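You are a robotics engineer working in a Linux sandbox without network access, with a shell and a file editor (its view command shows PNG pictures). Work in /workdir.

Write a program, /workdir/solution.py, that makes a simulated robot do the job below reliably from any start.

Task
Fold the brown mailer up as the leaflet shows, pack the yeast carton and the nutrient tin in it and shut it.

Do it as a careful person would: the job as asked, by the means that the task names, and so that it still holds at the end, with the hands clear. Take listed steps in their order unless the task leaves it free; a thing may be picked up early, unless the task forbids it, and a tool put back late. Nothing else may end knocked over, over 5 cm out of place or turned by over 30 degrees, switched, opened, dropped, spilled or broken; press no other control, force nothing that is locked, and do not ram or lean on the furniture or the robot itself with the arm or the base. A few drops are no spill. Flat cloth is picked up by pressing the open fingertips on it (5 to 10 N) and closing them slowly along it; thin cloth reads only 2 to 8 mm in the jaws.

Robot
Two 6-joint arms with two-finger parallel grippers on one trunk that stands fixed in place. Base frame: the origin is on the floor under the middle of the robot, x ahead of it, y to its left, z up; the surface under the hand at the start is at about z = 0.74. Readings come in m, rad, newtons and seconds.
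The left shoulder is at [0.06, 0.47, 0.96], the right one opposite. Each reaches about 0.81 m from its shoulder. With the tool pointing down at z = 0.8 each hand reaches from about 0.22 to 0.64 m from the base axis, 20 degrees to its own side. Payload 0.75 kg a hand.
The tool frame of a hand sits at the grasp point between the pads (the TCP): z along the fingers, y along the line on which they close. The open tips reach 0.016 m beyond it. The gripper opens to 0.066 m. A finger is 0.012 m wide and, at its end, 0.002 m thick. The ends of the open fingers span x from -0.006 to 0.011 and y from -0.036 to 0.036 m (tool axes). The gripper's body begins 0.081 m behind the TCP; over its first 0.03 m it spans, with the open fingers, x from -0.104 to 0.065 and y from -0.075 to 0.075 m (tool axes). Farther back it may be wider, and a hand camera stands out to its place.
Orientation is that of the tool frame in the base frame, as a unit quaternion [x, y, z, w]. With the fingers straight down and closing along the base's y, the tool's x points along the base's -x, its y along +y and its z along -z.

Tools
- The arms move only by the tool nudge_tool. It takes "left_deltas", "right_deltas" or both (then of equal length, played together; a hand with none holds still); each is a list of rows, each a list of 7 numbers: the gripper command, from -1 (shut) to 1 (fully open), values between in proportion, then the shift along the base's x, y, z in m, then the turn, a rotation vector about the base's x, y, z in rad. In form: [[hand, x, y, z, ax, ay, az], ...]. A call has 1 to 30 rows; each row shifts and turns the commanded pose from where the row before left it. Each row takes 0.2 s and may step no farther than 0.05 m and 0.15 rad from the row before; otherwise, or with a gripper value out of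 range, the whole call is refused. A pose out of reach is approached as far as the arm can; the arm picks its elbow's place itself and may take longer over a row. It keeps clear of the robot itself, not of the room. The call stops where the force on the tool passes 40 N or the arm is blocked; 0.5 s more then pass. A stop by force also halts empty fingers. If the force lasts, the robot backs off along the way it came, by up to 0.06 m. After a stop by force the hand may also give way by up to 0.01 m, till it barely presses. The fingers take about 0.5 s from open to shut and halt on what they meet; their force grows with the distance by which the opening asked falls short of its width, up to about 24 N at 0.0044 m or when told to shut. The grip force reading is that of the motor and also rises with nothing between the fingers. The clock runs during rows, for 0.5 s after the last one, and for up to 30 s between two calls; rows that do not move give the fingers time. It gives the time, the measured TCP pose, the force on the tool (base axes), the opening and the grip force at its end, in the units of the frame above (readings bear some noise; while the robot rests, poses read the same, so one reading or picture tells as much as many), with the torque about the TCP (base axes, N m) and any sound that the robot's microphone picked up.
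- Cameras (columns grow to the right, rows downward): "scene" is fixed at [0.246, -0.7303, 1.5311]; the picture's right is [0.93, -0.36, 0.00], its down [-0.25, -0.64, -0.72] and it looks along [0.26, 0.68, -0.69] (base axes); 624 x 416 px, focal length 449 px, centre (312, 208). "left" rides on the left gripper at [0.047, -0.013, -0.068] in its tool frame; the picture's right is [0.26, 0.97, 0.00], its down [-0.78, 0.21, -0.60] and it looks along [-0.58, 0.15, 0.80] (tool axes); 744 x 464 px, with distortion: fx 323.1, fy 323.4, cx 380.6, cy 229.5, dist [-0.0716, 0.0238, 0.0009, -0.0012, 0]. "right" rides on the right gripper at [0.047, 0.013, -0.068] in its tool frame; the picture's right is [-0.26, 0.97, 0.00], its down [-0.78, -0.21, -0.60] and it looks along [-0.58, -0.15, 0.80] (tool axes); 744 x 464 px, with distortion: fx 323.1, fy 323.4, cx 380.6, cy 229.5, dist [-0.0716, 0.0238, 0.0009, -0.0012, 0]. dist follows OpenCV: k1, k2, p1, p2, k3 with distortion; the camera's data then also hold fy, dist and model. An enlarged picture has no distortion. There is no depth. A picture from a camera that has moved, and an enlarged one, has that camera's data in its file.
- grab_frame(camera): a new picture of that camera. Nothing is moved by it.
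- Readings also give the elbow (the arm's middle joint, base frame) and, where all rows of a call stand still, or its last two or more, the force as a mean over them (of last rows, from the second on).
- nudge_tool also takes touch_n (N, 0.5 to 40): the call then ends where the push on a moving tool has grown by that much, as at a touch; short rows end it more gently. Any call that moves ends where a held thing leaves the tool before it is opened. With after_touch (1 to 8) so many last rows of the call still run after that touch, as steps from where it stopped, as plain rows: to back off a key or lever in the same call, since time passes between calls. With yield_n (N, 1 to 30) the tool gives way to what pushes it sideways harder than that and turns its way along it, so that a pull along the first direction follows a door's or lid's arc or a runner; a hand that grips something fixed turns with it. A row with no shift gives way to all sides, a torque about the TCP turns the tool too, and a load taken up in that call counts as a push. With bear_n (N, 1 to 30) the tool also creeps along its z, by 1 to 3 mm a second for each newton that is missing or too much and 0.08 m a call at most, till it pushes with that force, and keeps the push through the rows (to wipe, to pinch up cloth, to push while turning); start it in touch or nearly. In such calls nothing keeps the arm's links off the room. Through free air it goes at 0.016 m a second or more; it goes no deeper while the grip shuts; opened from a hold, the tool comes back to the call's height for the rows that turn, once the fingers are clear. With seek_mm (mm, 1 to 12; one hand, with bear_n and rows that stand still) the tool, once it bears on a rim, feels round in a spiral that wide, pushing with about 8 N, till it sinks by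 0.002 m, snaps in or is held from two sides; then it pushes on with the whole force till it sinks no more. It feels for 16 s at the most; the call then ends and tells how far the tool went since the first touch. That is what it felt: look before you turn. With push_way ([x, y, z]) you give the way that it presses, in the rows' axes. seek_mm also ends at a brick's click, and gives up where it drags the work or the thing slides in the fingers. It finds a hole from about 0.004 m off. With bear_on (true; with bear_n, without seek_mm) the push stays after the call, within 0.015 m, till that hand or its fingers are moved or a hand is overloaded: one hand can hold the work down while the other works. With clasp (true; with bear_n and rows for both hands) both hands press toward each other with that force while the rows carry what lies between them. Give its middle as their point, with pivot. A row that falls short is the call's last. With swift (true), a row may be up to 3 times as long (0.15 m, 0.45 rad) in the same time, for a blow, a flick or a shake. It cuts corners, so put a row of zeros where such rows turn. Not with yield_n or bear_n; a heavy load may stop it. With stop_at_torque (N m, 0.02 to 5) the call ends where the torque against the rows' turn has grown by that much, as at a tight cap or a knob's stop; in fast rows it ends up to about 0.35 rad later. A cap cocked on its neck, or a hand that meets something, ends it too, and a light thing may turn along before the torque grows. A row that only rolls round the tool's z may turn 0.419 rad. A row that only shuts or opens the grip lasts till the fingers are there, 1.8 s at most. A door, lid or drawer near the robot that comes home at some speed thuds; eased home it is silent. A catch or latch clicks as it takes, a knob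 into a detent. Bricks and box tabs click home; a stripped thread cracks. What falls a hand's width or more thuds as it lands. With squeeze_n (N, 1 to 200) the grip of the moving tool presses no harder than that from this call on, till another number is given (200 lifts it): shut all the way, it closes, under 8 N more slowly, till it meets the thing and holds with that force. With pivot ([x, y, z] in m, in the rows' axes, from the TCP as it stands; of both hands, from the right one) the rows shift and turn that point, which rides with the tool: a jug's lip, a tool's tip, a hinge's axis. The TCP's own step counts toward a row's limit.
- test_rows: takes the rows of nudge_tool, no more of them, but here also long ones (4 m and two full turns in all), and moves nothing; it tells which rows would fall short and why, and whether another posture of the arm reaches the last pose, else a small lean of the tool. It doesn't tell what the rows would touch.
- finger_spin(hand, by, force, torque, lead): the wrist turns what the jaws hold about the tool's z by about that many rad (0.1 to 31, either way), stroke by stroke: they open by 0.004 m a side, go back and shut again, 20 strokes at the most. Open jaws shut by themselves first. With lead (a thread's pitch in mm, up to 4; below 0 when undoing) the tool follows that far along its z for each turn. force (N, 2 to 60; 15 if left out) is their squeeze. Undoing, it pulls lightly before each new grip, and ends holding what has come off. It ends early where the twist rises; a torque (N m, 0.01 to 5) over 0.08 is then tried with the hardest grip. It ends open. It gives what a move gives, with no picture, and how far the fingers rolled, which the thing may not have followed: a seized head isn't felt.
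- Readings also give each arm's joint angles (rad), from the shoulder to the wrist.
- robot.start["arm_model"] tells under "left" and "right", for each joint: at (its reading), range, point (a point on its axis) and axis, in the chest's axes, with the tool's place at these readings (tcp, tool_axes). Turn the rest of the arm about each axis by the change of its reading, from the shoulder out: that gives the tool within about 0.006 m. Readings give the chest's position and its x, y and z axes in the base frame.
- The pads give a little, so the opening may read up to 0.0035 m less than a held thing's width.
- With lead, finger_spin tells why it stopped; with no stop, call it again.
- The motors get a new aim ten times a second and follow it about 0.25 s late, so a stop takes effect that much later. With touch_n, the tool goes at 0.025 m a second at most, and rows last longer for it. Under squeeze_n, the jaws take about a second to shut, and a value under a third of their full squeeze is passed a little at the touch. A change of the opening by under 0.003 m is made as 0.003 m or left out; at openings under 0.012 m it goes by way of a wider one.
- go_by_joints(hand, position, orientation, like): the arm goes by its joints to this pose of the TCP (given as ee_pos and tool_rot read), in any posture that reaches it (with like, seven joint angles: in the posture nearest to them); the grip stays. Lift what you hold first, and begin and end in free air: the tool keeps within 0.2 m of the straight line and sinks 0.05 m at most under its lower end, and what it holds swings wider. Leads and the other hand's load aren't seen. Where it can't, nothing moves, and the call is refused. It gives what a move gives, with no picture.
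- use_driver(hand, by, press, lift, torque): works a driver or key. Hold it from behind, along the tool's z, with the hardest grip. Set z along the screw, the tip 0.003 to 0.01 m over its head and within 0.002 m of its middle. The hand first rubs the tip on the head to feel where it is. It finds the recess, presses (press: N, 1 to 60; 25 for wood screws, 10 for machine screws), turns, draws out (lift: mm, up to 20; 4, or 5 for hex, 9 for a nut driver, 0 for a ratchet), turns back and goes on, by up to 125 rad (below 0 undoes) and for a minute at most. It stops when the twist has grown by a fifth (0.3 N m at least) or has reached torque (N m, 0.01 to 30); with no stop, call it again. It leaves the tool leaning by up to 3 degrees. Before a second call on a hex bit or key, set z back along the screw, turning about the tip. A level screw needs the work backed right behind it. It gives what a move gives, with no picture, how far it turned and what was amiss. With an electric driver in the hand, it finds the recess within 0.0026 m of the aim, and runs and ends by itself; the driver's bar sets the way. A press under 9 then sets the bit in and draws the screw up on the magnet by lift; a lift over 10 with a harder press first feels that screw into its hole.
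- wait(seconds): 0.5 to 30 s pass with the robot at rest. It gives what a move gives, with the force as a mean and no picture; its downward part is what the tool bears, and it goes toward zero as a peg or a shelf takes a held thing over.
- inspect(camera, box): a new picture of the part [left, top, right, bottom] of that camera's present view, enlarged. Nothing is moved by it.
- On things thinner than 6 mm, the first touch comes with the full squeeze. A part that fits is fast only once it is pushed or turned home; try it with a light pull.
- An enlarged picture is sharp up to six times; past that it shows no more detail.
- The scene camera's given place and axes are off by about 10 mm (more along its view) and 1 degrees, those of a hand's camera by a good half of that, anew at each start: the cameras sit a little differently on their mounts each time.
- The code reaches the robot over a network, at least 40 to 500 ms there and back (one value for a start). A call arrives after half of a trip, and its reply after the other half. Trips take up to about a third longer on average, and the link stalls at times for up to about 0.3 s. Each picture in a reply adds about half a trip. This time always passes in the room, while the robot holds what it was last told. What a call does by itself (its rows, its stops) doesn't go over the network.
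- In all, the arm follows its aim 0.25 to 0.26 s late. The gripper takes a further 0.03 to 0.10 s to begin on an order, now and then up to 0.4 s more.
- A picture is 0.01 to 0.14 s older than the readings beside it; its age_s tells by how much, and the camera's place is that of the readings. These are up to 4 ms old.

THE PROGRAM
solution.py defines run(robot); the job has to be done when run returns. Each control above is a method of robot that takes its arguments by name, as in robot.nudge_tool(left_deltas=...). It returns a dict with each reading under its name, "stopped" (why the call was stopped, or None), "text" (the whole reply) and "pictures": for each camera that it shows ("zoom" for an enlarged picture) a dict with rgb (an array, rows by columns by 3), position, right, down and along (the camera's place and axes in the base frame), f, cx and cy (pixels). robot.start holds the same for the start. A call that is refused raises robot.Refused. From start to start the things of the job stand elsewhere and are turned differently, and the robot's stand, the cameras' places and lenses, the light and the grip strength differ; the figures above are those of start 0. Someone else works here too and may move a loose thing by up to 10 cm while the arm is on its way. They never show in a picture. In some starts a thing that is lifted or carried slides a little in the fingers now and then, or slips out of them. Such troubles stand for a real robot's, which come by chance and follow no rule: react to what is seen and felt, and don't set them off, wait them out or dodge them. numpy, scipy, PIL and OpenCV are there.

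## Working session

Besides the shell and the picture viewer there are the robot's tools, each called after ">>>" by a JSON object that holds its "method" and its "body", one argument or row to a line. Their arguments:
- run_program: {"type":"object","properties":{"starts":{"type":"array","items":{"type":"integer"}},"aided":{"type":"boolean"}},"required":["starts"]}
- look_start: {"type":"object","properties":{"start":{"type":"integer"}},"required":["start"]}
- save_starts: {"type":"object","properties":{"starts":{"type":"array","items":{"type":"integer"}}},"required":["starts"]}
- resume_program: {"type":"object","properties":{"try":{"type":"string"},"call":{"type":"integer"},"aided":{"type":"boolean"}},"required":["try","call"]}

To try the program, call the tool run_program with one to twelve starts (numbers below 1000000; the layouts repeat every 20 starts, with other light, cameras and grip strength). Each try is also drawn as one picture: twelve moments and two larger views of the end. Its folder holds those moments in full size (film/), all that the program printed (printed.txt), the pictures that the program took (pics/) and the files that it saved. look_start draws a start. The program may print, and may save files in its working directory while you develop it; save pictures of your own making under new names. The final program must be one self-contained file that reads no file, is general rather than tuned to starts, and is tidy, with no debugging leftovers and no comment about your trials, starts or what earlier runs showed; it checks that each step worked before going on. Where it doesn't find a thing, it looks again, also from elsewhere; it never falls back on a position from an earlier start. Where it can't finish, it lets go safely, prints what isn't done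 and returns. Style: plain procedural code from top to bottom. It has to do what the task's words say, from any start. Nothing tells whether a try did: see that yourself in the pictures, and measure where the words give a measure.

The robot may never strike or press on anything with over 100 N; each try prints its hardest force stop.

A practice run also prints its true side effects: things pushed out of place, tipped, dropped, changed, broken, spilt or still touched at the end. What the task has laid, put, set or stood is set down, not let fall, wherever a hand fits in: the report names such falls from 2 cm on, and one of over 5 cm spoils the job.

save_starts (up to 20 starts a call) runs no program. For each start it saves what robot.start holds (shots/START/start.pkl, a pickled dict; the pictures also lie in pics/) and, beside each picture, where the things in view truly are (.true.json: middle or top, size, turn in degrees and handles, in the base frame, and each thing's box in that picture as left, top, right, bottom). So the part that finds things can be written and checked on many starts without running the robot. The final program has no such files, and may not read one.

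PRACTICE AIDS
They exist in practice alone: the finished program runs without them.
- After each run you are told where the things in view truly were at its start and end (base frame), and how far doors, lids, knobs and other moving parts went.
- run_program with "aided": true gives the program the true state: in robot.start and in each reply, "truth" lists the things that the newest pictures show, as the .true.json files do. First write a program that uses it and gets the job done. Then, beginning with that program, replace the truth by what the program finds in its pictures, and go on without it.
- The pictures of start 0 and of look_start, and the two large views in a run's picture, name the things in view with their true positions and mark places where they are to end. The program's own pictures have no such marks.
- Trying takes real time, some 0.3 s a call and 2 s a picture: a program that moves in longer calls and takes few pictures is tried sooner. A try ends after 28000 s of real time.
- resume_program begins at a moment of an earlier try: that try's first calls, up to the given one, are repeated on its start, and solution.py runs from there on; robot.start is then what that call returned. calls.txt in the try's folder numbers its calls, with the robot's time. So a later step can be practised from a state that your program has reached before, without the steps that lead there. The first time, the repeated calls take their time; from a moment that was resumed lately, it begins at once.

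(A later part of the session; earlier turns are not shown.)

```bash
cd /workdir; cat src/a_motion.py src/b_model.py
```

```text
"""Fold the mailer as its leaflet shows, pack the carton and the tin, and shut the lid.

Lengths are in metres, folds and leans in degrees. The mailer's frame has its origin on the table
under the middle of the base, u toward the lid, v to the left and z up.
"""
from types import SimpleNamespace

import cv2
import numpy as np
from scipy.optimize import least_squares
from scipy.spatial.transform import Rotation

HANDS = ("left", "right")
SIDE = {"left": 1, "right": -1}
OTHER = {"left": "right", "right": "left"}
TABLE = 0.74
UP = np.array([0.0, 0.0, 1.0])

# What the program knows: the robot, its last reply, the arms, the mailer's pose and its folds.
S = SimpleNamespace(robot=None, reply=None, arm={}, place=None, fold={})


class Unfinished(Exception):
    """A step could not be brought about."""


def turn(vector):
    return Rotation.from_rotvec(vector).as_matrix()


def turn_between(old, new):
    return Rotation.from_matrix(new @ old.T).as_rotvec()


def sin(degrees):
    return np.sin(np.radians(degrees))


def cos(degrees):
    return np.cos(np.radians(degrees))


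# ---------------------------------------------------------------- arms

JOINTS = [0, 1, 3, 4, 5, 6]
TIP = np.array([0.0, 0.0, 0.016])  # from the TCP to the middle between the fingertips
OPEN = 0.066
STIFFNESS = np.array([115, 160, 280, 70, 70, 20])  # N m per rad of lag behind the aim
STICTION = np.array([3, 16, 6, 3, 5, 3]) * 1e-3  # lag that a turning joint keeps
DEAD_BAND = np.array([1.2, 1.2, 1.5, 3, 2.5, 6]) * 1e-3
SAG = np.array([0, -18, -5, 0, 0, 0]) * 1e-3  # lag under the arm's own weight
SAG_DOUBT = np.array([4, 16, 12, 8, 8, 6]) * 1e-3
NO_LOAD = np.zeros(6)


def set_up_arm(hand):
    model = S.reply["arm_model"][hand]
    chest = np.array(S.reply["chest position"]).round(2)
    axes = np.array(model["axis"])[JOINTS]
    S.arm[hand] = SimpleNamespace(
        zero=np.array(model["at"])[JOINTS], limits=np.array(model["range"])[JOINTS],
        points=np.array(model["point"])[JOINTS] + chest, axes=axes / np.linalg.norm(axes, axis=1)[:, None],
        tcp=model["tcp"] + chest, tool=Rotation.from_matrix(np.transpose(model["tool_axes"])).as_matrix(),
        offset=np.zeros(6), mount=np.zeros(6), sag=SAG, gap=OPEN)
    restart_aim(hand)


def forward(arm, q):
    """Fingertip middle, tool axes and Jacobian at the joint angles q."""
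    R, t, points, axes = np.eye(3), np.zeros(3), [], []
    for point, axis, step in zip(arm.points, arm.axes, turn(arm.axes * (q - arm.zero)[:, None])):
        points.append(R @ point + t)
        axes.append(R @ axis)
        t, R = t + R @ (point - step @ point), R @ step
    p = R @ (arm.tcp + arm.tool @ TIP) + t
    return p, R @ arm.tool, np.vstack([np.cross(axes, p - np.array(points)).T, np.transpose(axes)])


def inverse(arm, p, R, q):
    for _ in range(40):
        at, axes, J = forward(arm, q)
        miss = np.r_[p - at, turn_between(axes, R)]
        if np.abs(miss).max() < 1e-5:
            return q
        step = np.linalg.solve(J.T @ J + 1e-6 * np.eye(6), J.T @ miss)
        q = q + step * min(1, 0.3 / np.abs(step).max())
    raise Unfinished("a pose lies out of the arm's reach")


def read_pose(hand):
    R = Rotation.from_quat(S.reply[hand + "_tool_rot"]).as_matrix()
    return S.reply[hand + "_ee_pos"] + R @ TIP, R


def motors(hand):
    return inverse(S.arm[hand], *read_pose(hand), np.array(S.reply[hand + "_joint angles"])[JOINTS])


def true_pose(hand):
    return forward(S.arm[hand], motors(hand) + S.arm[hand].offset)[:2]


def restart_aim(hand):
    """Take the arm as it stands for what it was told."""
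    arm = S.arm[hand]
    p, R = true_pose(hand)
    arm.told, arm.q, arm.stuck, arm.way = read_pose(hand), motors(hand), motors(hand), np.zeros(6)
    arm.goal = dict(p=p, R=R, gap=arm.gap, load=NO_LOAD)


def take_post(hand, p, R, wrist=1):
    """Go by the joints to a pose in free air, the wrist bent the usual way (1) or the other (-1).
    From then on the arm's commanded pose is known exactly."""
    arm = S.arm[hand]
    q = inverse(arm, p, R, np.array([0.8, 0.3, 1.4, 0, 1, 0]))
    if q[4] * wrist < 0:
        q[3:] = q[3] + np.pi, -q[4], q[5] + np.pi
    like = np.insert((q + np.pi) % (2 * np.pi) - np.pi, 2, 0)
    S.reply = S.robot.go_by_joints(hand=hand, position=(p - R @ TIP).tolist(), orientation=Rotation.from_matrix(R).as_quat().tolist(), like=like.tolist())
    restart_aim(hand)
    arm.told = (p, R)


def route(hand, *stops, step=0.04):
    """Evenly spaced waypoints through the stops; a stop names what changes of p, R, gap and load."""
    points, last = [], S.arm[hand].goal
    for stop in stops:
        goal = {**last, **stop}
        swing = turn_between(last["R"], goal["R"])
        pace = goal.pop("step", step)
        count = int(max(np.linalg.norm(goal["p"] - last["p"]) / pace, np.linalg.norm(swing) / min(0.13, 8 * pace),
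                        np.linalg.norm(goal["load"] - last["load"]) / 3) + 0.999) or 1
        for share in np.arange(1, count + 1) / count:
            point = {key: last[key] + (goal[key] - last[key]) * share for key in ("p", "gap", "load")}
            points.append(dict(point, R=turn(swing * share) @ last["R"], fold=goal.get("fold"), place=goal.get("place")))
        last = goal
    return points


def rows_for(hand, points):
    """Rows that aim past each waypoint by what the soft joints lag under friction, weight and load."""
    arm, rows = S.arm[hand], []
    for point in points:
        arm.q = inverse(arm, point["p"], point["R"], arm.q + arm.offset) - arm.offset
        ahead = arm.q - arm.stuck
        turning = (np.abs(ahead) > DEAD_BAND) | (ahead * arm.way > 1e-4)
        arm.way, arm.stuck = np.where(turning, np.sign(ahead), arm.way), np.where(turning, arm.q, arm.stuck)
        arm.turned |= turning
        torque = forward(arm, arm.q)[2].T @ point["load"]
        p, R, _ = forward(arm, arm.stuck + arm.sag + STICTION * arm.way + torque / STIFFNESS)
        shift, swing = p - R @ TIP - arm.told[0] + arm.told[1] @ TIP, turn_between(arm.told[1], R)
        count = int(max(np.linalg.norm(shift) / 0.049, np.linalg.norm(swing) / 0.149)) + 1
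        grip = np.clip(2 * point["gap"] / OPEN - 1, -1, 1)
        rows += [np.r_[grip, shift / count, swing / count].tolist()] * count
        arm.told, arm.goal, arm.gap = (p, R), point, point["gap"]
    return rows


def follow(routes, rest=0, **options):
    """Play the hands' routes together and rest for so many rows. Gives what was heard and said."""
    for hand in routes:
        S.arm[hand].turned = np.zeros(6, bool)
    rows = {hand: rows_for(hand, points) for hand, points in routes.items()}
    count, text = max(map(len, rows.values())) + rest, ""
    for own in rows.values():
        own += [[own[-1][0]] + [0.0] * 6] * (count - len(own))
    for first in range(0, count, 30):
        S.reply = S.robot.nudge_tool(**{hand + "_deltas": own[first:first + 30] for hand, own in rows.items()}, **options)
        text += S.reply["text"]
        if S.reply["stopped"] or "out of reach" in S.reply["text"]:
            for hand in routes:
                restart_aim(hand)
            raise Unfinished("a hand was stopped on its way")
    return text


def move(hand, *stops, step=0.04, rest=0, **options):
    return follow({hand: route(hand, *stops, step=step)}, rest, **options)


def settle(*hands, within=0.001):
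    """In free air, learn the arms' sag from where they rest, and correct until they are at their goals."""
    for _ in range(4):
        off = []
        for hand in hands:
            arm, q = S.arm[hand], motors(hand)
            arm.sag = np.clip(arm.sag + 0.7 * arm.turned * (arm.stuck - q), SAG - SAG_DOUBT, SAG + SAG_DOUBT)
            arm.stuck, arm.turned = q, np.zeros(6, bool)
            if np.linalg.norm(true_pose(hand)[0] - arm.goal["p"]) > within:
                off.append(hand)
        if not off:
            return
        follow({hand: [S.arm[hand].goal] for hand in off}, rest=1)


def arrive(hand, *stops, within=0.001):
    move(hand, *stops, rest=2)
    settle(hand, within=within)


def attitude(heading, lean=(0, 0)):
    """Tool pointing down, its camera looking toward heading, then leant so that the fingers point
    by lean = (along x, along y) degrees away from the vertical."""
    down = np.diag([-1.0, 1.0, -1.0])
    return turn(np.radians([lean[1], -lean[0], 0])) @ turn(UP * np.radians(heading)) @ down


# ---------------------------------------------------------------- the mailer's shape

BOARD = 0.0029


def arc(u, v, radius, start, end, count):
    return [(u + radius * cos(a), v + radius * sin(a)) for a in np.linspace(start, end, count)]


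def die_cut():
    """Each panel's parent, a point of its crease, the way it extends and its outline (given in mm)."""
    def mirrored(half, by):
        return half + [(u * by[0], v * by[1]) for u, v in half[::-1]]

    panels = {"base": (None, (0, 0), (1, 0), mirrored([(-61.5, 93.3), (61.5, 93.3)], (1, -1)))}
    for name, parent, u, half in (
            ("front", "base", -61.5, [(-61.5, 90), (-121.7, 90)] + arc(-121.7, 0, 10.6, 90, 15, 4)),
            ("back", "base", 61.5, [(61.5, 90), (121.7, 90), (121.7, 83.6), (122.8, 83.6)]),
            ("lid", "back", 122.8, [(122.8, 82), (242.4, 82)]),
            ("tuck", "lid", 242.4, [(242.4, 76.9)] + arc(274.5, 56, 20.9, 90, 0, 5))):
        panels[name] = (parent, (u, 0), (np.sign(u), 0), mirrored(half, (1, -1)))
    ear = [(64.4, 90), (64.4, 142.4), (68, 146.4), (103.9, 146.4), (117.6, 121.6), (119.5, 90)]
    wing = [(124.2, 82), (130, 98.9), (143.7, 113.3), (158.2, 123.8), (174.9, 133.1), (216.3, 133.1), (234.2, 82)]
    inner = [(58.4, 161.1), (55.5, 218.7), (43.8, 218.7), (42.2, 221.8), (22.2, 221.8), (20.6, 218.7)]
    for hand, s in SIDE.items():
        for name, parent, outline in (
                ("front ear", "front", [(-u, v) for u, v in ear]), ("back ear", "back", ear), ("wing", "lid", wing),
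                ("outer", "base", mirrored([(61.5, 93.3), (62.6, 99), (62.6, 154.1)], (-1, 1))),
                ("top", hand + " outer", mirrored([(58.4, 154.1), (58.4, 161.1)], (-1, 1))),
                ("inner", hand + " top", mirrored(inner, (-1, 1)))):
            panels[hand + " " + name] = (parent, (0, s * outline[0][1]), (0, s), [(u, s * v) for u, v in outline])
    return {name: SimpleNamespace(parent=parent, crease=np.r_[at, 0] / 1000, way=np.r_[way, 0.0], outline=np.array(outline) / 1000)
            for name, (parent, at, way, outline) in panels.items()}


PANELS = die_cut()
NAMES = list(PANELS)
SLOTS = [np.array([(19.3, 83.8), (45.1, 83.8), (45.1, 88.6), (19.3, 88.6)]) * (a, b) / 1000 for a in (1, -1) for b in (1, -1)]
SHAPES = list(enumerate(panel.outline for panel in PANELS.values()))


def chart_cell(points):
    return np.clip(np.round((points[..., :2] + (0.13, 0.23)) * 4000), 0, (1759, 1839)).astype(np.int32)


def draw_chart():
    """The flat blank as a raster of panel numbers."""
    chart = np.full((1840, 1760), -1, np.int16)
    for number, outline in SHAPES + [(-1, slot) for slot in SLOTS]:
        cv2.fillPoly(chart, [chart_cell(outline)], number)
    return chart


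CHART = draw_chart()


def panel_at(points):
    cell = chart_cell(points)
    return CHART[cell[..., 1], cell[..., 0]]


def sample_edges():
    """Points along the cut edges, with their panel, their direction and their outward normal."""
    rows = []
    for number, outline in SHAPES + [(0, slot) for slot in SLOTS]:
        for a, b in zip(outline, np.roll(outline, -1, 0)):
            length = np.linalg.norm(b - a)
            count, along = round(length / 0.003), (b - a) / length
            for point in a + np.outer((np.arange(count) + 0.5) / max(count, 1), b - a):
                for out in (along[::-1] * (1, -1), along[::-1] * (-1, 1)):
                    if panel_at(point + 0.0007 * out) < 0:
                        rows.append(np.r_[point, 0, along, 0, out, 0, number])
    rows = np.array(rows)
    return SimpleNamespace(at=rows[:, :3], along=rows[:, 3:6], out=rows[:, 6:9], panel=rows[:, 9].astype(int))


EDGES = sample_edges()


def box_axes(place=None):
    return turn(UP * (S.place if place is None else place)[2])


def spot(u, v, z=0.0):
    """A point of the mailer's frame in the robot's."""
    return np.r_[S.place[:2], TABLE] + box_axes() @ (u, v, z)


def panel_poses(place, fold):
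    """For each panel, the rotation and shift that take it from the flat blank to where it is."""
    poses = {"base": (box_axes(place), np.r_[place[:2], TABLE + BOARD / 2])}
    for name in NAMES[1:]:
        panel = PANELS[name]
        R, t = poses[panel.parent]
        bend = turn(np.radians(fold[name]) * np.array([panel.way[1], -panel.way[0], 0]))
        poses[name] = (R @ bend, t + R @ (panel.crease - bend @ panel.crease))
    return np.array([R for R, _ in poses.values()]), np.array([t for _, t in poses.values()])


def cast(origin, rays, poses):
    """The first panel that each ray meets (-1 for none), and how far away."""
    first, nearest = np.full(len(rays), -1), np.full(len(rays), 9.0)
    for number, (R, t) in enumerate(zip(*poses)):
        o, d = (origin - t) @ R, rays @ R
        far = (np.sign(o[2]) * BOARD / 2 - o[2]) / (d[:, 2] + 1e-12)
        hit = (panel_at(o + d * far[:, None]) == number) & (far > 0) & (far < nearest)
        first[hit], nearest[hit] = number, far[hit]
    return first, nearest
```

```bash
cd /workdir; cat src/d_prepare.py src/e_fold.py
```

```text
# ---------------------------------------------------------------- getting ready

NEAR_PLACE, FAR_PLACE, LEFT_PLACE, MID_PLACE = np.array([(0.332, 0.07, 0), (0.383, 0.125, 0), (0.33, 0.15, 0), (0.36, 0.09, 0)])


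def grip_pose(heading, lean=(0, 0)):
    """An attitude given in the mailer's frame."""
    return box_axes() @ attitude(heading, lean)


def pushing(force, arm=(0, 0, 0)):
    """The load of a force put out at the end of arm, counted from between the fingertips."""
    return np.r_[force, np.cross(arm, force)]


def pressing(force):
    return pushing(-force * UP)


def aside(hand):
    return dict(p=np.array([0.28, SIDE[hand] * 0.27 + 0.06, TABLE + 0.2]), R=attitude(-SIDE[hand] * 60), gap=OPEN)


def locate_blank():
    follow({hand: route(hand, aside(hand)) for hand in HANDS}, rest=2)
    views = [look(camera) for camera in ("scene",) + HANDS]
    S.place = find_blank(views)
    fit = fit_mailer(views[1:], S.place, S.fold, {}, (0.02, 0.006, 0.03), (30, 20, 12, 8, 5, 3))
    S.place = fit.place
    return fit.count > 150 and fit.share > 0.6


def slide_blank(place):
    """Press the blank with both hands and slide it to where both reach what comes next."""
    start, flat = S.place, max(S.fold.values()) < 30
    if flat:
        holds = {hand: turn(-UP * start[2] / 2) @ (-0.02, s * 0.1, BOARD) for hand, s in SIDE.items()}
    else:
        holds = {hand: (-0.015, s * 0.135, BOARD) for hand, s in SIDE.items()}
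    follow({hand: route(hand, dict(p=spot(*holds[hand]) + 0.07 * UP, R=attitude(0 if flat else -s * 90, (0, -s * 8)), gap=0),
                        dict(p=spot(*holds[hand]) + 0.015 * UP)) for hand, s in SIDE.items()}, rest=2)
    settle(*HANDS, within=0.003)
    stops = {hand: [dict(p=spot(*holds[hand]), step=0.004, place=start), dict(load=pressing(6))] for hand in HANDS}
    count = int(max(np.linalg.norm(place[:2] - start[:2]) / 0.006, abs(start[2]) / 0.04)) + 1
    for share in np.arange(1, count + 1) / count:
        S.place = start + (place - start) * share
        for hand in HANDS:
            way = spot(*holds[hand]) - stops[hand][0]["p"]
            drag = np.r_[3 * way / (np.linalg.norm(way) + 0.005), 0, 0, 0]
            stops[hand].append(dict(p=spot(*holds[hand]), load=pressing(6) + drag, place=S.place))
    follow({hand: route(hand, *stops[hand]) for hand in HANDS}, rest=2)
    follow({hand: route(hand, dict(load=NO_LOAD), dict(p=spot(*holds[hand]) + 0.07 * UP, step=0.015)) for hand in HANDS})


# Fingertip place (u, v, z), heading and lean of the left hand for each calibration view; the right hand mirrors them.
SURVEY = (((-0.05, 0.16, 0.13), -45, (0, 0)), ((-0.06, 0.13, 0.07), 0, (-15, -25)), ((0.04, 0.19, 0.08), -90, (25, 10)),
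          ((0.12, 0.13, 0.10), -150, (10, -10)), ((0.05, 0.13, 0.07), -100, (-15, -25)), ((0.0, 0.2, 0.07), -70, (5, -40)))


def survey():
    views = []
    for (u, v, z), heading, lean in SURVEY:
        follow({hand: route(hand, dict(p=spot(u, s * v, z), R=grip_pose(s * heading, (lean[0], s * lean[1])), gap=OPEN))
                for hand, s in SIDE.items()}, rest=4)
        views += [look(hand) for hand in HANDS]
    return views


def begin(robot):
    S.robot, S.reply, S.fold = robot, robot.start, dict.fromkeys(NAMES[1:], 0.0)
    for hand in HANDS:
        set_up_arm(hand)


# ---------------------------------------------------------------- ways to fold

def finger_skin():
    """Points on the shut fingers, measured from their tip."""
    ring = np.array([(a, b) for a in np.linspace(-1, 1, 7) for b in np.linspace(-1, 1, 5) if max(abs(a), abs(b)) == 1])
    return np.vstack([np.c_[ring * (0.006 + 0.33 * back, 0.0025 + 0.31 * back), np.full(len(ring), -back)]
                      for back in np.arange(0, 0.066, 0.001)])


SKIN = finger_skin()


def panel_pose(name, folds):
    rotations, shifts = panel_poses(S.place, {**S.fold, **folds})
    return rotations[NAMES.index(name)], shifts[NAMES.index(name)]


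def between(keys, step):
    """Rows of numbers between the key rows, at most step apart in their first column."""
    keys = np.array(keys, float)
    rows = [np.linspace(a, b, int(abs(b[0] - a[0]) / step) + 2)[1:] for a, b in zip(keys, keys[1:])]
    return np.vstack([keys[:1]] + rows)


def sprung(top):
    """The fold at which a crease rests after it has been held at top."""
    return 0.62 * (top - 5.5)


def backed(pose, by, **more):
    """The pose drawn back along its fingers."""
    return dict(pose, p=pose["p"] - by * pose["R"][:, 2], **more)


def hold(hand, u, v, heading, lean=(0, 0), gap=OPEN, force=16):
    """Press the mailer on the table with the tips of the open fingers."""
    down = dict(p=spot(u, v, BOARD + 0.006 * sin(np.hypot(*lean))), R=grip_pose(heading, lean), gap=gap)
    arrive(hand, dict(down, p=down["p"] - 0.09 * down["R"][:, 2]), dict(p=down["p"] + 0.01 * UP, step=0.02), within=0.002)
    move(hand, dict(down, step=0.004), dict(load=pressing(force)))


def work(hand, *stops, rest=0, **options):
    """Move one hand while the other, which holds the mailer down, braces against its push."""
    points, held, braces = route(hand, *stops), S.arm[OTHER[hand]].goal, []
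    for point in points:
        push = point["load"] + pushing(point["load"][:3], point["p"] - held["p"]) * (0, 0, 0, 1, 1, 1)
        braces.append(dict(held, load=np.where((1, 1, 0, 0, 0, 1), -0.7 * push, held["load"])))
    return follow({hand: points, OTHER[hand]: braces}, rest, **options)


def let_go(hand):
    goal = S.arm[hand].goal
    move(hand, dict(load=NO_LOAD), dict(p=goal["p"] - 0.07 * goal["R"][:, 2], step=0.02))


def toe_past(hand, point, way):
    """How far the pad of the finger that faces along way has got past the point."""
    p, R = true_pose(hand)
    toe = p - R[:, 1] * np.sign(R[:, 1] @ way) * S.reply[hand + "_finger_gap"] / 2
    print('toe', (local(toe) * 1000), 'past %.1f' % ((toe - point) @ way * 1000), 'g%.1f/%.0f' % (S.reply[hand + '_finger_gap'] * 1000, S.reply[hand + '_finger_force']))
    return (toe - point) @ way


def glance(hand, loose=()):
    """Correct the mailer's place, and the loose folds, by what this hand's camera sees."""
    fit = fit_mailer([look(hand)], S.place, S.fold, dict(loose), (0.003, 0.0003, 0.002), (16, 10, 6, 4, 3))
    print('glance', (fit.place - S.place) * [1000, 1000, 57.3], np.array([fit.fold[n] for n in dict(loose)]), fit.count, round(fit.share, 2), angs())
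    if fit.count > 60 and fit.share > 0.6:
        S.place, S.fold = fit.place, fit.fold


def lever(hand, crease, edge, heading, clear, top=45):
    """Break a flat panel's crease: one finger presses inside it, the other takes the cut edge, and the hand tips over."""
    way = PANELS[crease].way

    def posed(angle, weight, lifting, gap=None):
        R, t = panel_pose(crease, {crease: angle})
        pad = spot(*(np.r_[edge, BOARD] + (clear - OPEN) * way)) + 0.002 * sin(angle) * UP
        span = R @ np.r_[edge, -0.0012] + t - pad
        half = span / np.linalg.norm(span) * (gap or np.linalg.norm(span)) / 2
        tool = grip_pose(heading, np.degrees(np.arctan2(span[2], span @ box_axes() @ way)) * way[:2])
        return dict(p=pad + half, R=tool, gap=gap or 0.045, load=pushing(-weight * UP, -half) + pushing(lifting * R[:, 2], half), fold={crease: angle})

    flat = posed(0, 0, 0, OPEN)
    arrive(hand, dict(flat, p=flat["p"] + 0.07 * UP), dict(p=flat["p"] + 0.03 * UP, step=0.02), within=0.003)
    glance(hand)
    flat = posed(0, 0, 0, OPEN)
    arrive(hand, dict(flat, p=flat["p"] + 0.007 * UP, step=0.01))
    toe_past(hand, spot(*edge), -box_axes() @ way)
    move(hand, dict(flat, step=0.003), posed(0, 15, 0, OPEN))
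    toe_past(hand, spot(*edge), -box_axes() @ way)
    for lifting in (0, 3, 6):
        move(hand, posed(0, 15, lifting), rest=4, squeeze_n=10)
        if toe_past(hand, spot(*edge), -box_axes() @ way) > -0.0005:
            break
    move(hand, *[posed(angle, 15, np.interp(angle, (0, 10, 30), (1, 4, 2))) for angle in np.r_[1.5, 3, 6, np.arange(10, top + 1, 5)]], rest=2)
    look(hand)
    rep(top, hand)
    end = posed(top, 0, 0, OPEN)
    move(hand, end, dict(p=end["p"] - 0.03 * end["R"][:, 2], step=0.01), dict(p=end["p"] + 0.1 * UP, R=flat["R"], step=0.03), squeeze_n=200)
    S.fold[crease] = 18


def pry(hand, crease, panel, edge, way, facing, bite, top):
    """Raise a panel: the closing finger bites on its cut edge, along way, and lifts it by friction."""
    way = np.r_[way, 0] / np.linalg.norm(way)

    def rim(angle):
        R, t = panel_pose(panel, {crease: angle})
        return R @ np.r_[edge, -BOARD / 2] + t

    def posed(angle, gap, force, clear=0.004):
        tool = grip_pose(np.degrees(np.arctan2(way[1], way[0])) + facing, 10 * way[:2])
        inward = box_axes() @ (way * cos(10) + UP * sin(10))
        toe = rim(angle) + under * tool[:, 2] - clear * box_axes() @ way
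        return dict(p=toe + inward * OPEN / 2, R=tool, gap=gap, load=pushing(box_axes() @ force, -inward * OPEN / 2), fold={crease: angle})

    under = 0
    beside = posed(S.fold[crease], OPEN, 0 * UP)
    arrive(hand, dict(beside, p=beside["p"] + 0.06 * UP), dict(p=beside["p"] + 0.03 * UP, step=0.02), within=0.003)
    glance(hand, {crease: 4})
    start = S.fold[crease]
    under = np.clip(rim(start)[2] - TABLE, 0, 0.018)
    beside = posed(start, OPEN, 0 * UP)
    arrive(hand, backed(beside, 0.02 + under), backed(beside, 0.006 + under, step=0.01), within=0.0015)
    move(hand, dict(beside, step=0.003), posed(start, OPEN, -4 * UP * (under < 0.004)), rest=1)
    work(hand, posed(start, 0.03, 0.5 * bite * way), rest=8, squeeze_n=bite / 2)
    top = top if under > 0.004 else 32
    for part in np.array_split(np.r_[start + 1, start + 2, np.arange(start + 4, top + 1, 4)], 1 + (top > 40)):
        work(hand, *[dict(posed(angle, 0.03, 0.5 * bite * way + UP), step=0.005) for angle in part], rest=3)
        look(hand);rep('pry', hand)
    move(hand, {}, rest=18 * (top > 40))
    work(hand, *[posed(angle, OPEN, 0 * UP, 0.008) for angle in np.linspace(top, 0.5 * top, 5)], squeeze_n=200)
    move(hand, dict(p=S.arm[hand].goal["p"] + box_axes() @ (0, 0.05 * SIDE[hand], 0.02), step=0.02))
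    S.fold[crease] = 8 if top < 40 else 24


def sweep(hand, crease, panel, edge, heading, bite, end, sway=(0, 0), deep=0.012, way=None):
    """Raise a panel with the pad of one open finger, first by friction on its cut edge, then from behind."""
    start, length = S.fold[crease], (edge - PANELS[crease].crease[:2]) @ PANELS[crease].way[:2]
    way = -PANELS[crease].way if way is None else np.r_[way, 0]
    first = np.clip(length * sin(start) - 0.001, 0, deep)

    def posed(angle, force, clear=0.0):
        R, t = panel_pose(panel, {crease: angle})
        tilt = np.interp(angle, (40, 90), (8, 0))
        aslant = np.interp(angle, (50, 150), sway)
        tool = grip_pose(heading, (tilt * way + aslant * np.cross(UP, way))[:2])
        inward = box_axes() @ (way * cos(tilt) + UP * sin(tilt))
        under = np.interp(angle, (45, 90), (first, max(deep, 0.015))) * (-tool[:, 2] if angle + tilt < 90 else -R @ way)
        toe = R @ np.r_[edge, -BOARD / 2] + t - under - clear * box_axes() @ way + 0.005 * abs(sin(aslant)) * UP
        return dict(p=toe + inward * OPEN / 2, R=tool, gap=OPEN, load=pushing(box_axes() @ force, -inward * OPEN / 2), fold={crease: angle})

    beside = posed(start, 0 * UP, 0.005 + 0.3 * first)
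    arrive(hand, backed(beside, 0.07), backed(beside, 0.008, step=0.02), within=0.002)
    work(hand, dict(beside, step=0.003), dict(posed(start, 0 * UP, 0.002), step=0.003))
    for a0, a1 in ((0, 100), (100, 170)):
        if a0 < end and a1 > start:
            work(hand, *[posed(angle, bite * (np.interp(angle, (15, 45), (1, 0.7)) * way + np.interp(angle, (0, 10, 40, 90, 150), (0, 0.5, 0.3, 0, -0.8)) * UP))
                 for angle in np.linspace(max(a0, start), min(end, a1), 16)[1:]], rest=2)
            look(hand);rep(min(end, a1), hand)
    move(hand, {}, rest=20 * (end > 60))
    back = [posed(angle, 0 * UP, 0.004) for angle in np.linspace(end, 0.5 * end, 6)]
    work(hand, *back, dict(p=back[-1]["p"] + 0.08 * UP, step=0.02))
    S.fold[crease] = sprung(end - 10)


def pinching(panel, folds, at, toward, facing):
    """The hand's pose with a panel between its pads: the tips at a point of the flat blank, the fingers pointing toward."""
    R, t = panel_pose(panel, folds)
    y, z = facing * UP, np.array([cos(toward), sin(toward), 0])
    return dict(p=R @ np.r_[at, 0] + t, R=R @ np.c_[np.cross(y, z), y, z], fold=folds)


def pinch(hand, panel, at, toward, facing, loose, as_if={}):
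    """Take a standing panel between the pads, the hand turned as if the folds were as given."""
    R = pinching(panel, as_if, at, toward, facing)["R"]
    before = backed(dict(pinching(panel, {}, at, toward, facing), R=R), 0.045, gap=0.03)
    arrive(hand, dict(before, p=before["p"] + 0.06 * UP), before, within=0.003)
    glance(hand, loose)
    arrive(hand, dict(pinching(panel, {}, at, toward, facing), R=R, step=0.01), within=0.0015)
    move(hand, dict(gap=0), rest=4)


def unpinch(hand):
    move(hand, dict(load=NO_LOAD), dict(gap=0.024), rest=3)
    free = backed(S.arm[hand].goal, 0.035)
    move(hand, dict(free, step=0.015), dict(p=free["p"] + 0.06 * UP))


def twist(hand, panel, at, toward, facing, top):
    """Pinch a flap, turn it about its crease, hold it there to set, and ease it back to where it rests."""
    def posed(angle):
        return pinching(panel, {panel: angle}, at, toward, facing)

    pinch(hand, panel, at, toward, facing, {PANELS[panel].parent: 3, panel: 5})
    move(hand, *map(posed, np.linspace(S.fold[panel], top, 24)), rest=18)
    rep(top, hand)
    move(hand, *map(posed, np.linspace(top, sprung(top), 9)))
    unpinch(hand)
    S.fold[panel] = sprung(top)


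def hold_front(hand):
    """Hold the tray down by its front wall, which is set upright by it."""
    grip = (-0.097, SIDE[hand] * 0.04), -SIDE[hand] * 28, -SIDE[hand]
    pinch(hand, "front", *grip, {"front": 4}, {"front": 92})
    move(hand, dict(pinching("front", {"front": 90}, *grip), step=0.004), dict(load=pressing(12)))


def against(panel, folds, at, R):
    """Where the tip of the shut fingers is when they touch the panel's outer face, with the tip over the point at."""
    axes, t = panel_pose(panel, folds)
    skin = SKIN @ R.T @ axes + np.r_[at, 0]
    over = panel_at(skin) == NAMES.index(panel)
    return axes @ np.r_[at, -skin[over, 2].max(initial=0) - BOARD / 2] + t, axes[:, 2]


def push(hand, panel, at, R, top, force):
    """Fold a flap further with the shut fingers, hold it there to set, and ease it back."""
    def posed(angle, clear=0.0):
        p, inward = against(panel, {panel: angle}, at, R)
        return dict(p=p - clear * inward, R=R, gap=0, load=pushing(force * inward * (clear == 0)), fold={panel: angle})

    beside = backed(posed(S.fold[panel], 0.009), 0.04)
    arrive(hand, dict(beside, p=beside["p"] + 0.06 * UP), beside, within=0.003)
    glance(hand, {PANELS[panel].parent: 3, panel: 8})
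    arrive(hand, dict(posed(S.fold[panel], 0.009), step=0.02), within=0.002)
    work(hand, *map(posed, np.linspace(S.fold[panel], top, 18)), rest=18)
    back = [posed(angle, 0.006) for angle in np.linspace(top, 0.55 * top, 8)]
    free = backed(back[-1], 0.04, step=0.02)
    work(hand, *back, free, dict(p=free["p"] + 0.06 * UP))
    S.fold[panel] = sprung(top)


def fold_ear(hand, wall, top=150):
    s, ear = SIDE[hand], f"{hand} {wall} ear"
    if wall == "front":
        twist(hand, ear, (-0.0995, s * 0.132), s * 12, -s, top)
    else:
        push(hand, ear, (0.081, s * 0.136), grip_pose(-s * 90, (0, -s * 44)), 92, 2)
        push(hand, ear, (0.082, s * 0.136), grip_pose(-s * 90, (25, 14 * (hand == "right"))), top, 1)


def side_pose(hand, v, z, lean, gap):
    """The pose with the pad of the finger on the hand's own side ending at (v, z), the hand leant to that side."""
    s = SIDE[hand]
    middle = spot(-0.028, s * (v - cos(lean) * gap / 2), z + sin(lean) * gap / 2)
    return dict(p=middle, R=box_axes() @ turn((0, np.radians(-10 * (hand == "right")), 0)) @ attitude(0, (0, -s * lean)), gap=gap)


def side_point(hand, folds, v):
    """Where a point of the inner wall's underside is, as (v, z) on the hand's own side."""
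    R, t = panel_pose(hand + " inner", folds)
    return ((R @ (0, SIDE[hand] * v, -BOARD / 2) + t - spot(0, 0)) @ box_axes() * (0, SIDE[hand], 1))[1:]


def raise_side(hand):
    """Sweep the inner wall up, pinch it, and draw the outer wall upright by it."""
    outer, top, inner = (f"{hand} {name}" for name in ("outer", "top", "inner"))

    def posed(wall, slope, lean, under, gap, clear=0.0, lift=0.0):
        folds = {outer: wall, top: slope - wall - S.fold[inner]}
        toe = side_point(hand, folds, 0.2187) - under * np.array([sin(lean), cos(lean)]) + (clear, 0)
        return dict(side_pose(hand, *toe, lean, gap), fold=folds, load=pushing(lift * box_axes() @ (0, -SIDE[hand] * sin(wall), cos(wall))))

    above = posed(0, 15, 15, 0, OPEN, 0.006)
    arrive(hand, backed(above, 0.09), backed(above, 0.04), within=0.003)
    glance(hand, {top: 5})
    slope = S.fold[top] + S.fold[inner]
    under = np.clip(side_point(hand, {}, 0.2187)[1] - 0.002, 0, 0.014)
    beside = posed(0, slope, 15, under, OPEN, 0.006)
    arrive(hand, backed(beside, 0.008, step=0.015), within=0.002)
    move(hand, dict(beside, step=0.003), dict(posed(0, slope, 15, under, OPEN, 0.001), step=0.003))
    work(hand, *[posed(0, *key) for key in between([(slope, 15, under, OPEN), (45, 20, 0.014, 0.045), (68, 20, 0.02, 0.02)], 3)], rest=1)
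    look(OTHER[hand]);rep('swept', hand)
    move(hand, dict(posed(0, 70, 20, 0.024, BOARD), gap=0), rest=4)
    look(OTHER[hand]);rep('pinched', hand)
    for a, b in ((0, 45), (45, 92)):
        work(hand, *[dict(posed(wall, 70 + wall * 0.27, 20 - wall * 0.27, 0.024, BOARD, lift=1.5), gap=0) for wall in np.linspace(a, b, 10)], rest=1)
        look(OTHER[hand]);rep(b, hand)
    move(hand, {}, rest=18)
    move(hand, *[dict(posed(wall, slope, 90 - slope, 0.024, BOARD), gap=0) for wall, slope in np.linspace((92, 95), (55, 88), 6)])
    move(hand, dict(gap=0.03), rest=3)
    move(hand, backed(S.arm[hand].goal, 0.045, step=0.015))
    S.fold.update({outer: 53, top: 30})


def roll(hand):
    """Push the inner wall over with one finger while the other backs the outer wall, then shut the jaws on both."""
    outer, top, inner = (f"{hand} {name}" for name in ("outer", "top", "inner"))
    lead = side_point(hand, {}, 0.197) + (0.014, 0) + OPEN * np.array([cos(35), -sin(35)])
    first = side_pose(hand, *lead, 35, OPEN)
    arrive(hand, dict(first, p=first["p"] + box_axes() @ (0, SIDE[hand] * 0.015, 0.04)), first, within=0.003)
    keys = ((0.139, 0.055, 35, OPEN, 72, 58, 0), (0.110, 0.040, 35, OPEN, 76, 84, 0), (0.0965, 0.035, 33, OPEN, 88, 82, 0), (0.0955, 0.034, 20, 0.055, 90, 100, 5),
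            (0.0950, 0.033, 13, 0.040, 90, 105, 25), (0.0950, 0.032, 6, 0.024, 90, 100, 55), (0.0950, 0.032, 0, 0.013, 90, 90, 85))
    for *key, a, b, c in keys:
        work(hand, dict(side_pose(hand, *key), step=0.005, fold={outer: a, top: b, inner: c}), rest=1)
        look(OTHER[hand]);rep(key, hand)
    move(hand, dict(gap=0), rest=5)
    look(OTHER[hand]);rep('shut', hand)
    move(hand, dict(gap=0.03), rest=3)
    look(OTHER[hand]);rep('open', hand)
    move(hand, backed(S.arm[hand].goal, 0.09, step=0.015))
    S.fold.update({outer: 90, top: 90, inner: 90})
```

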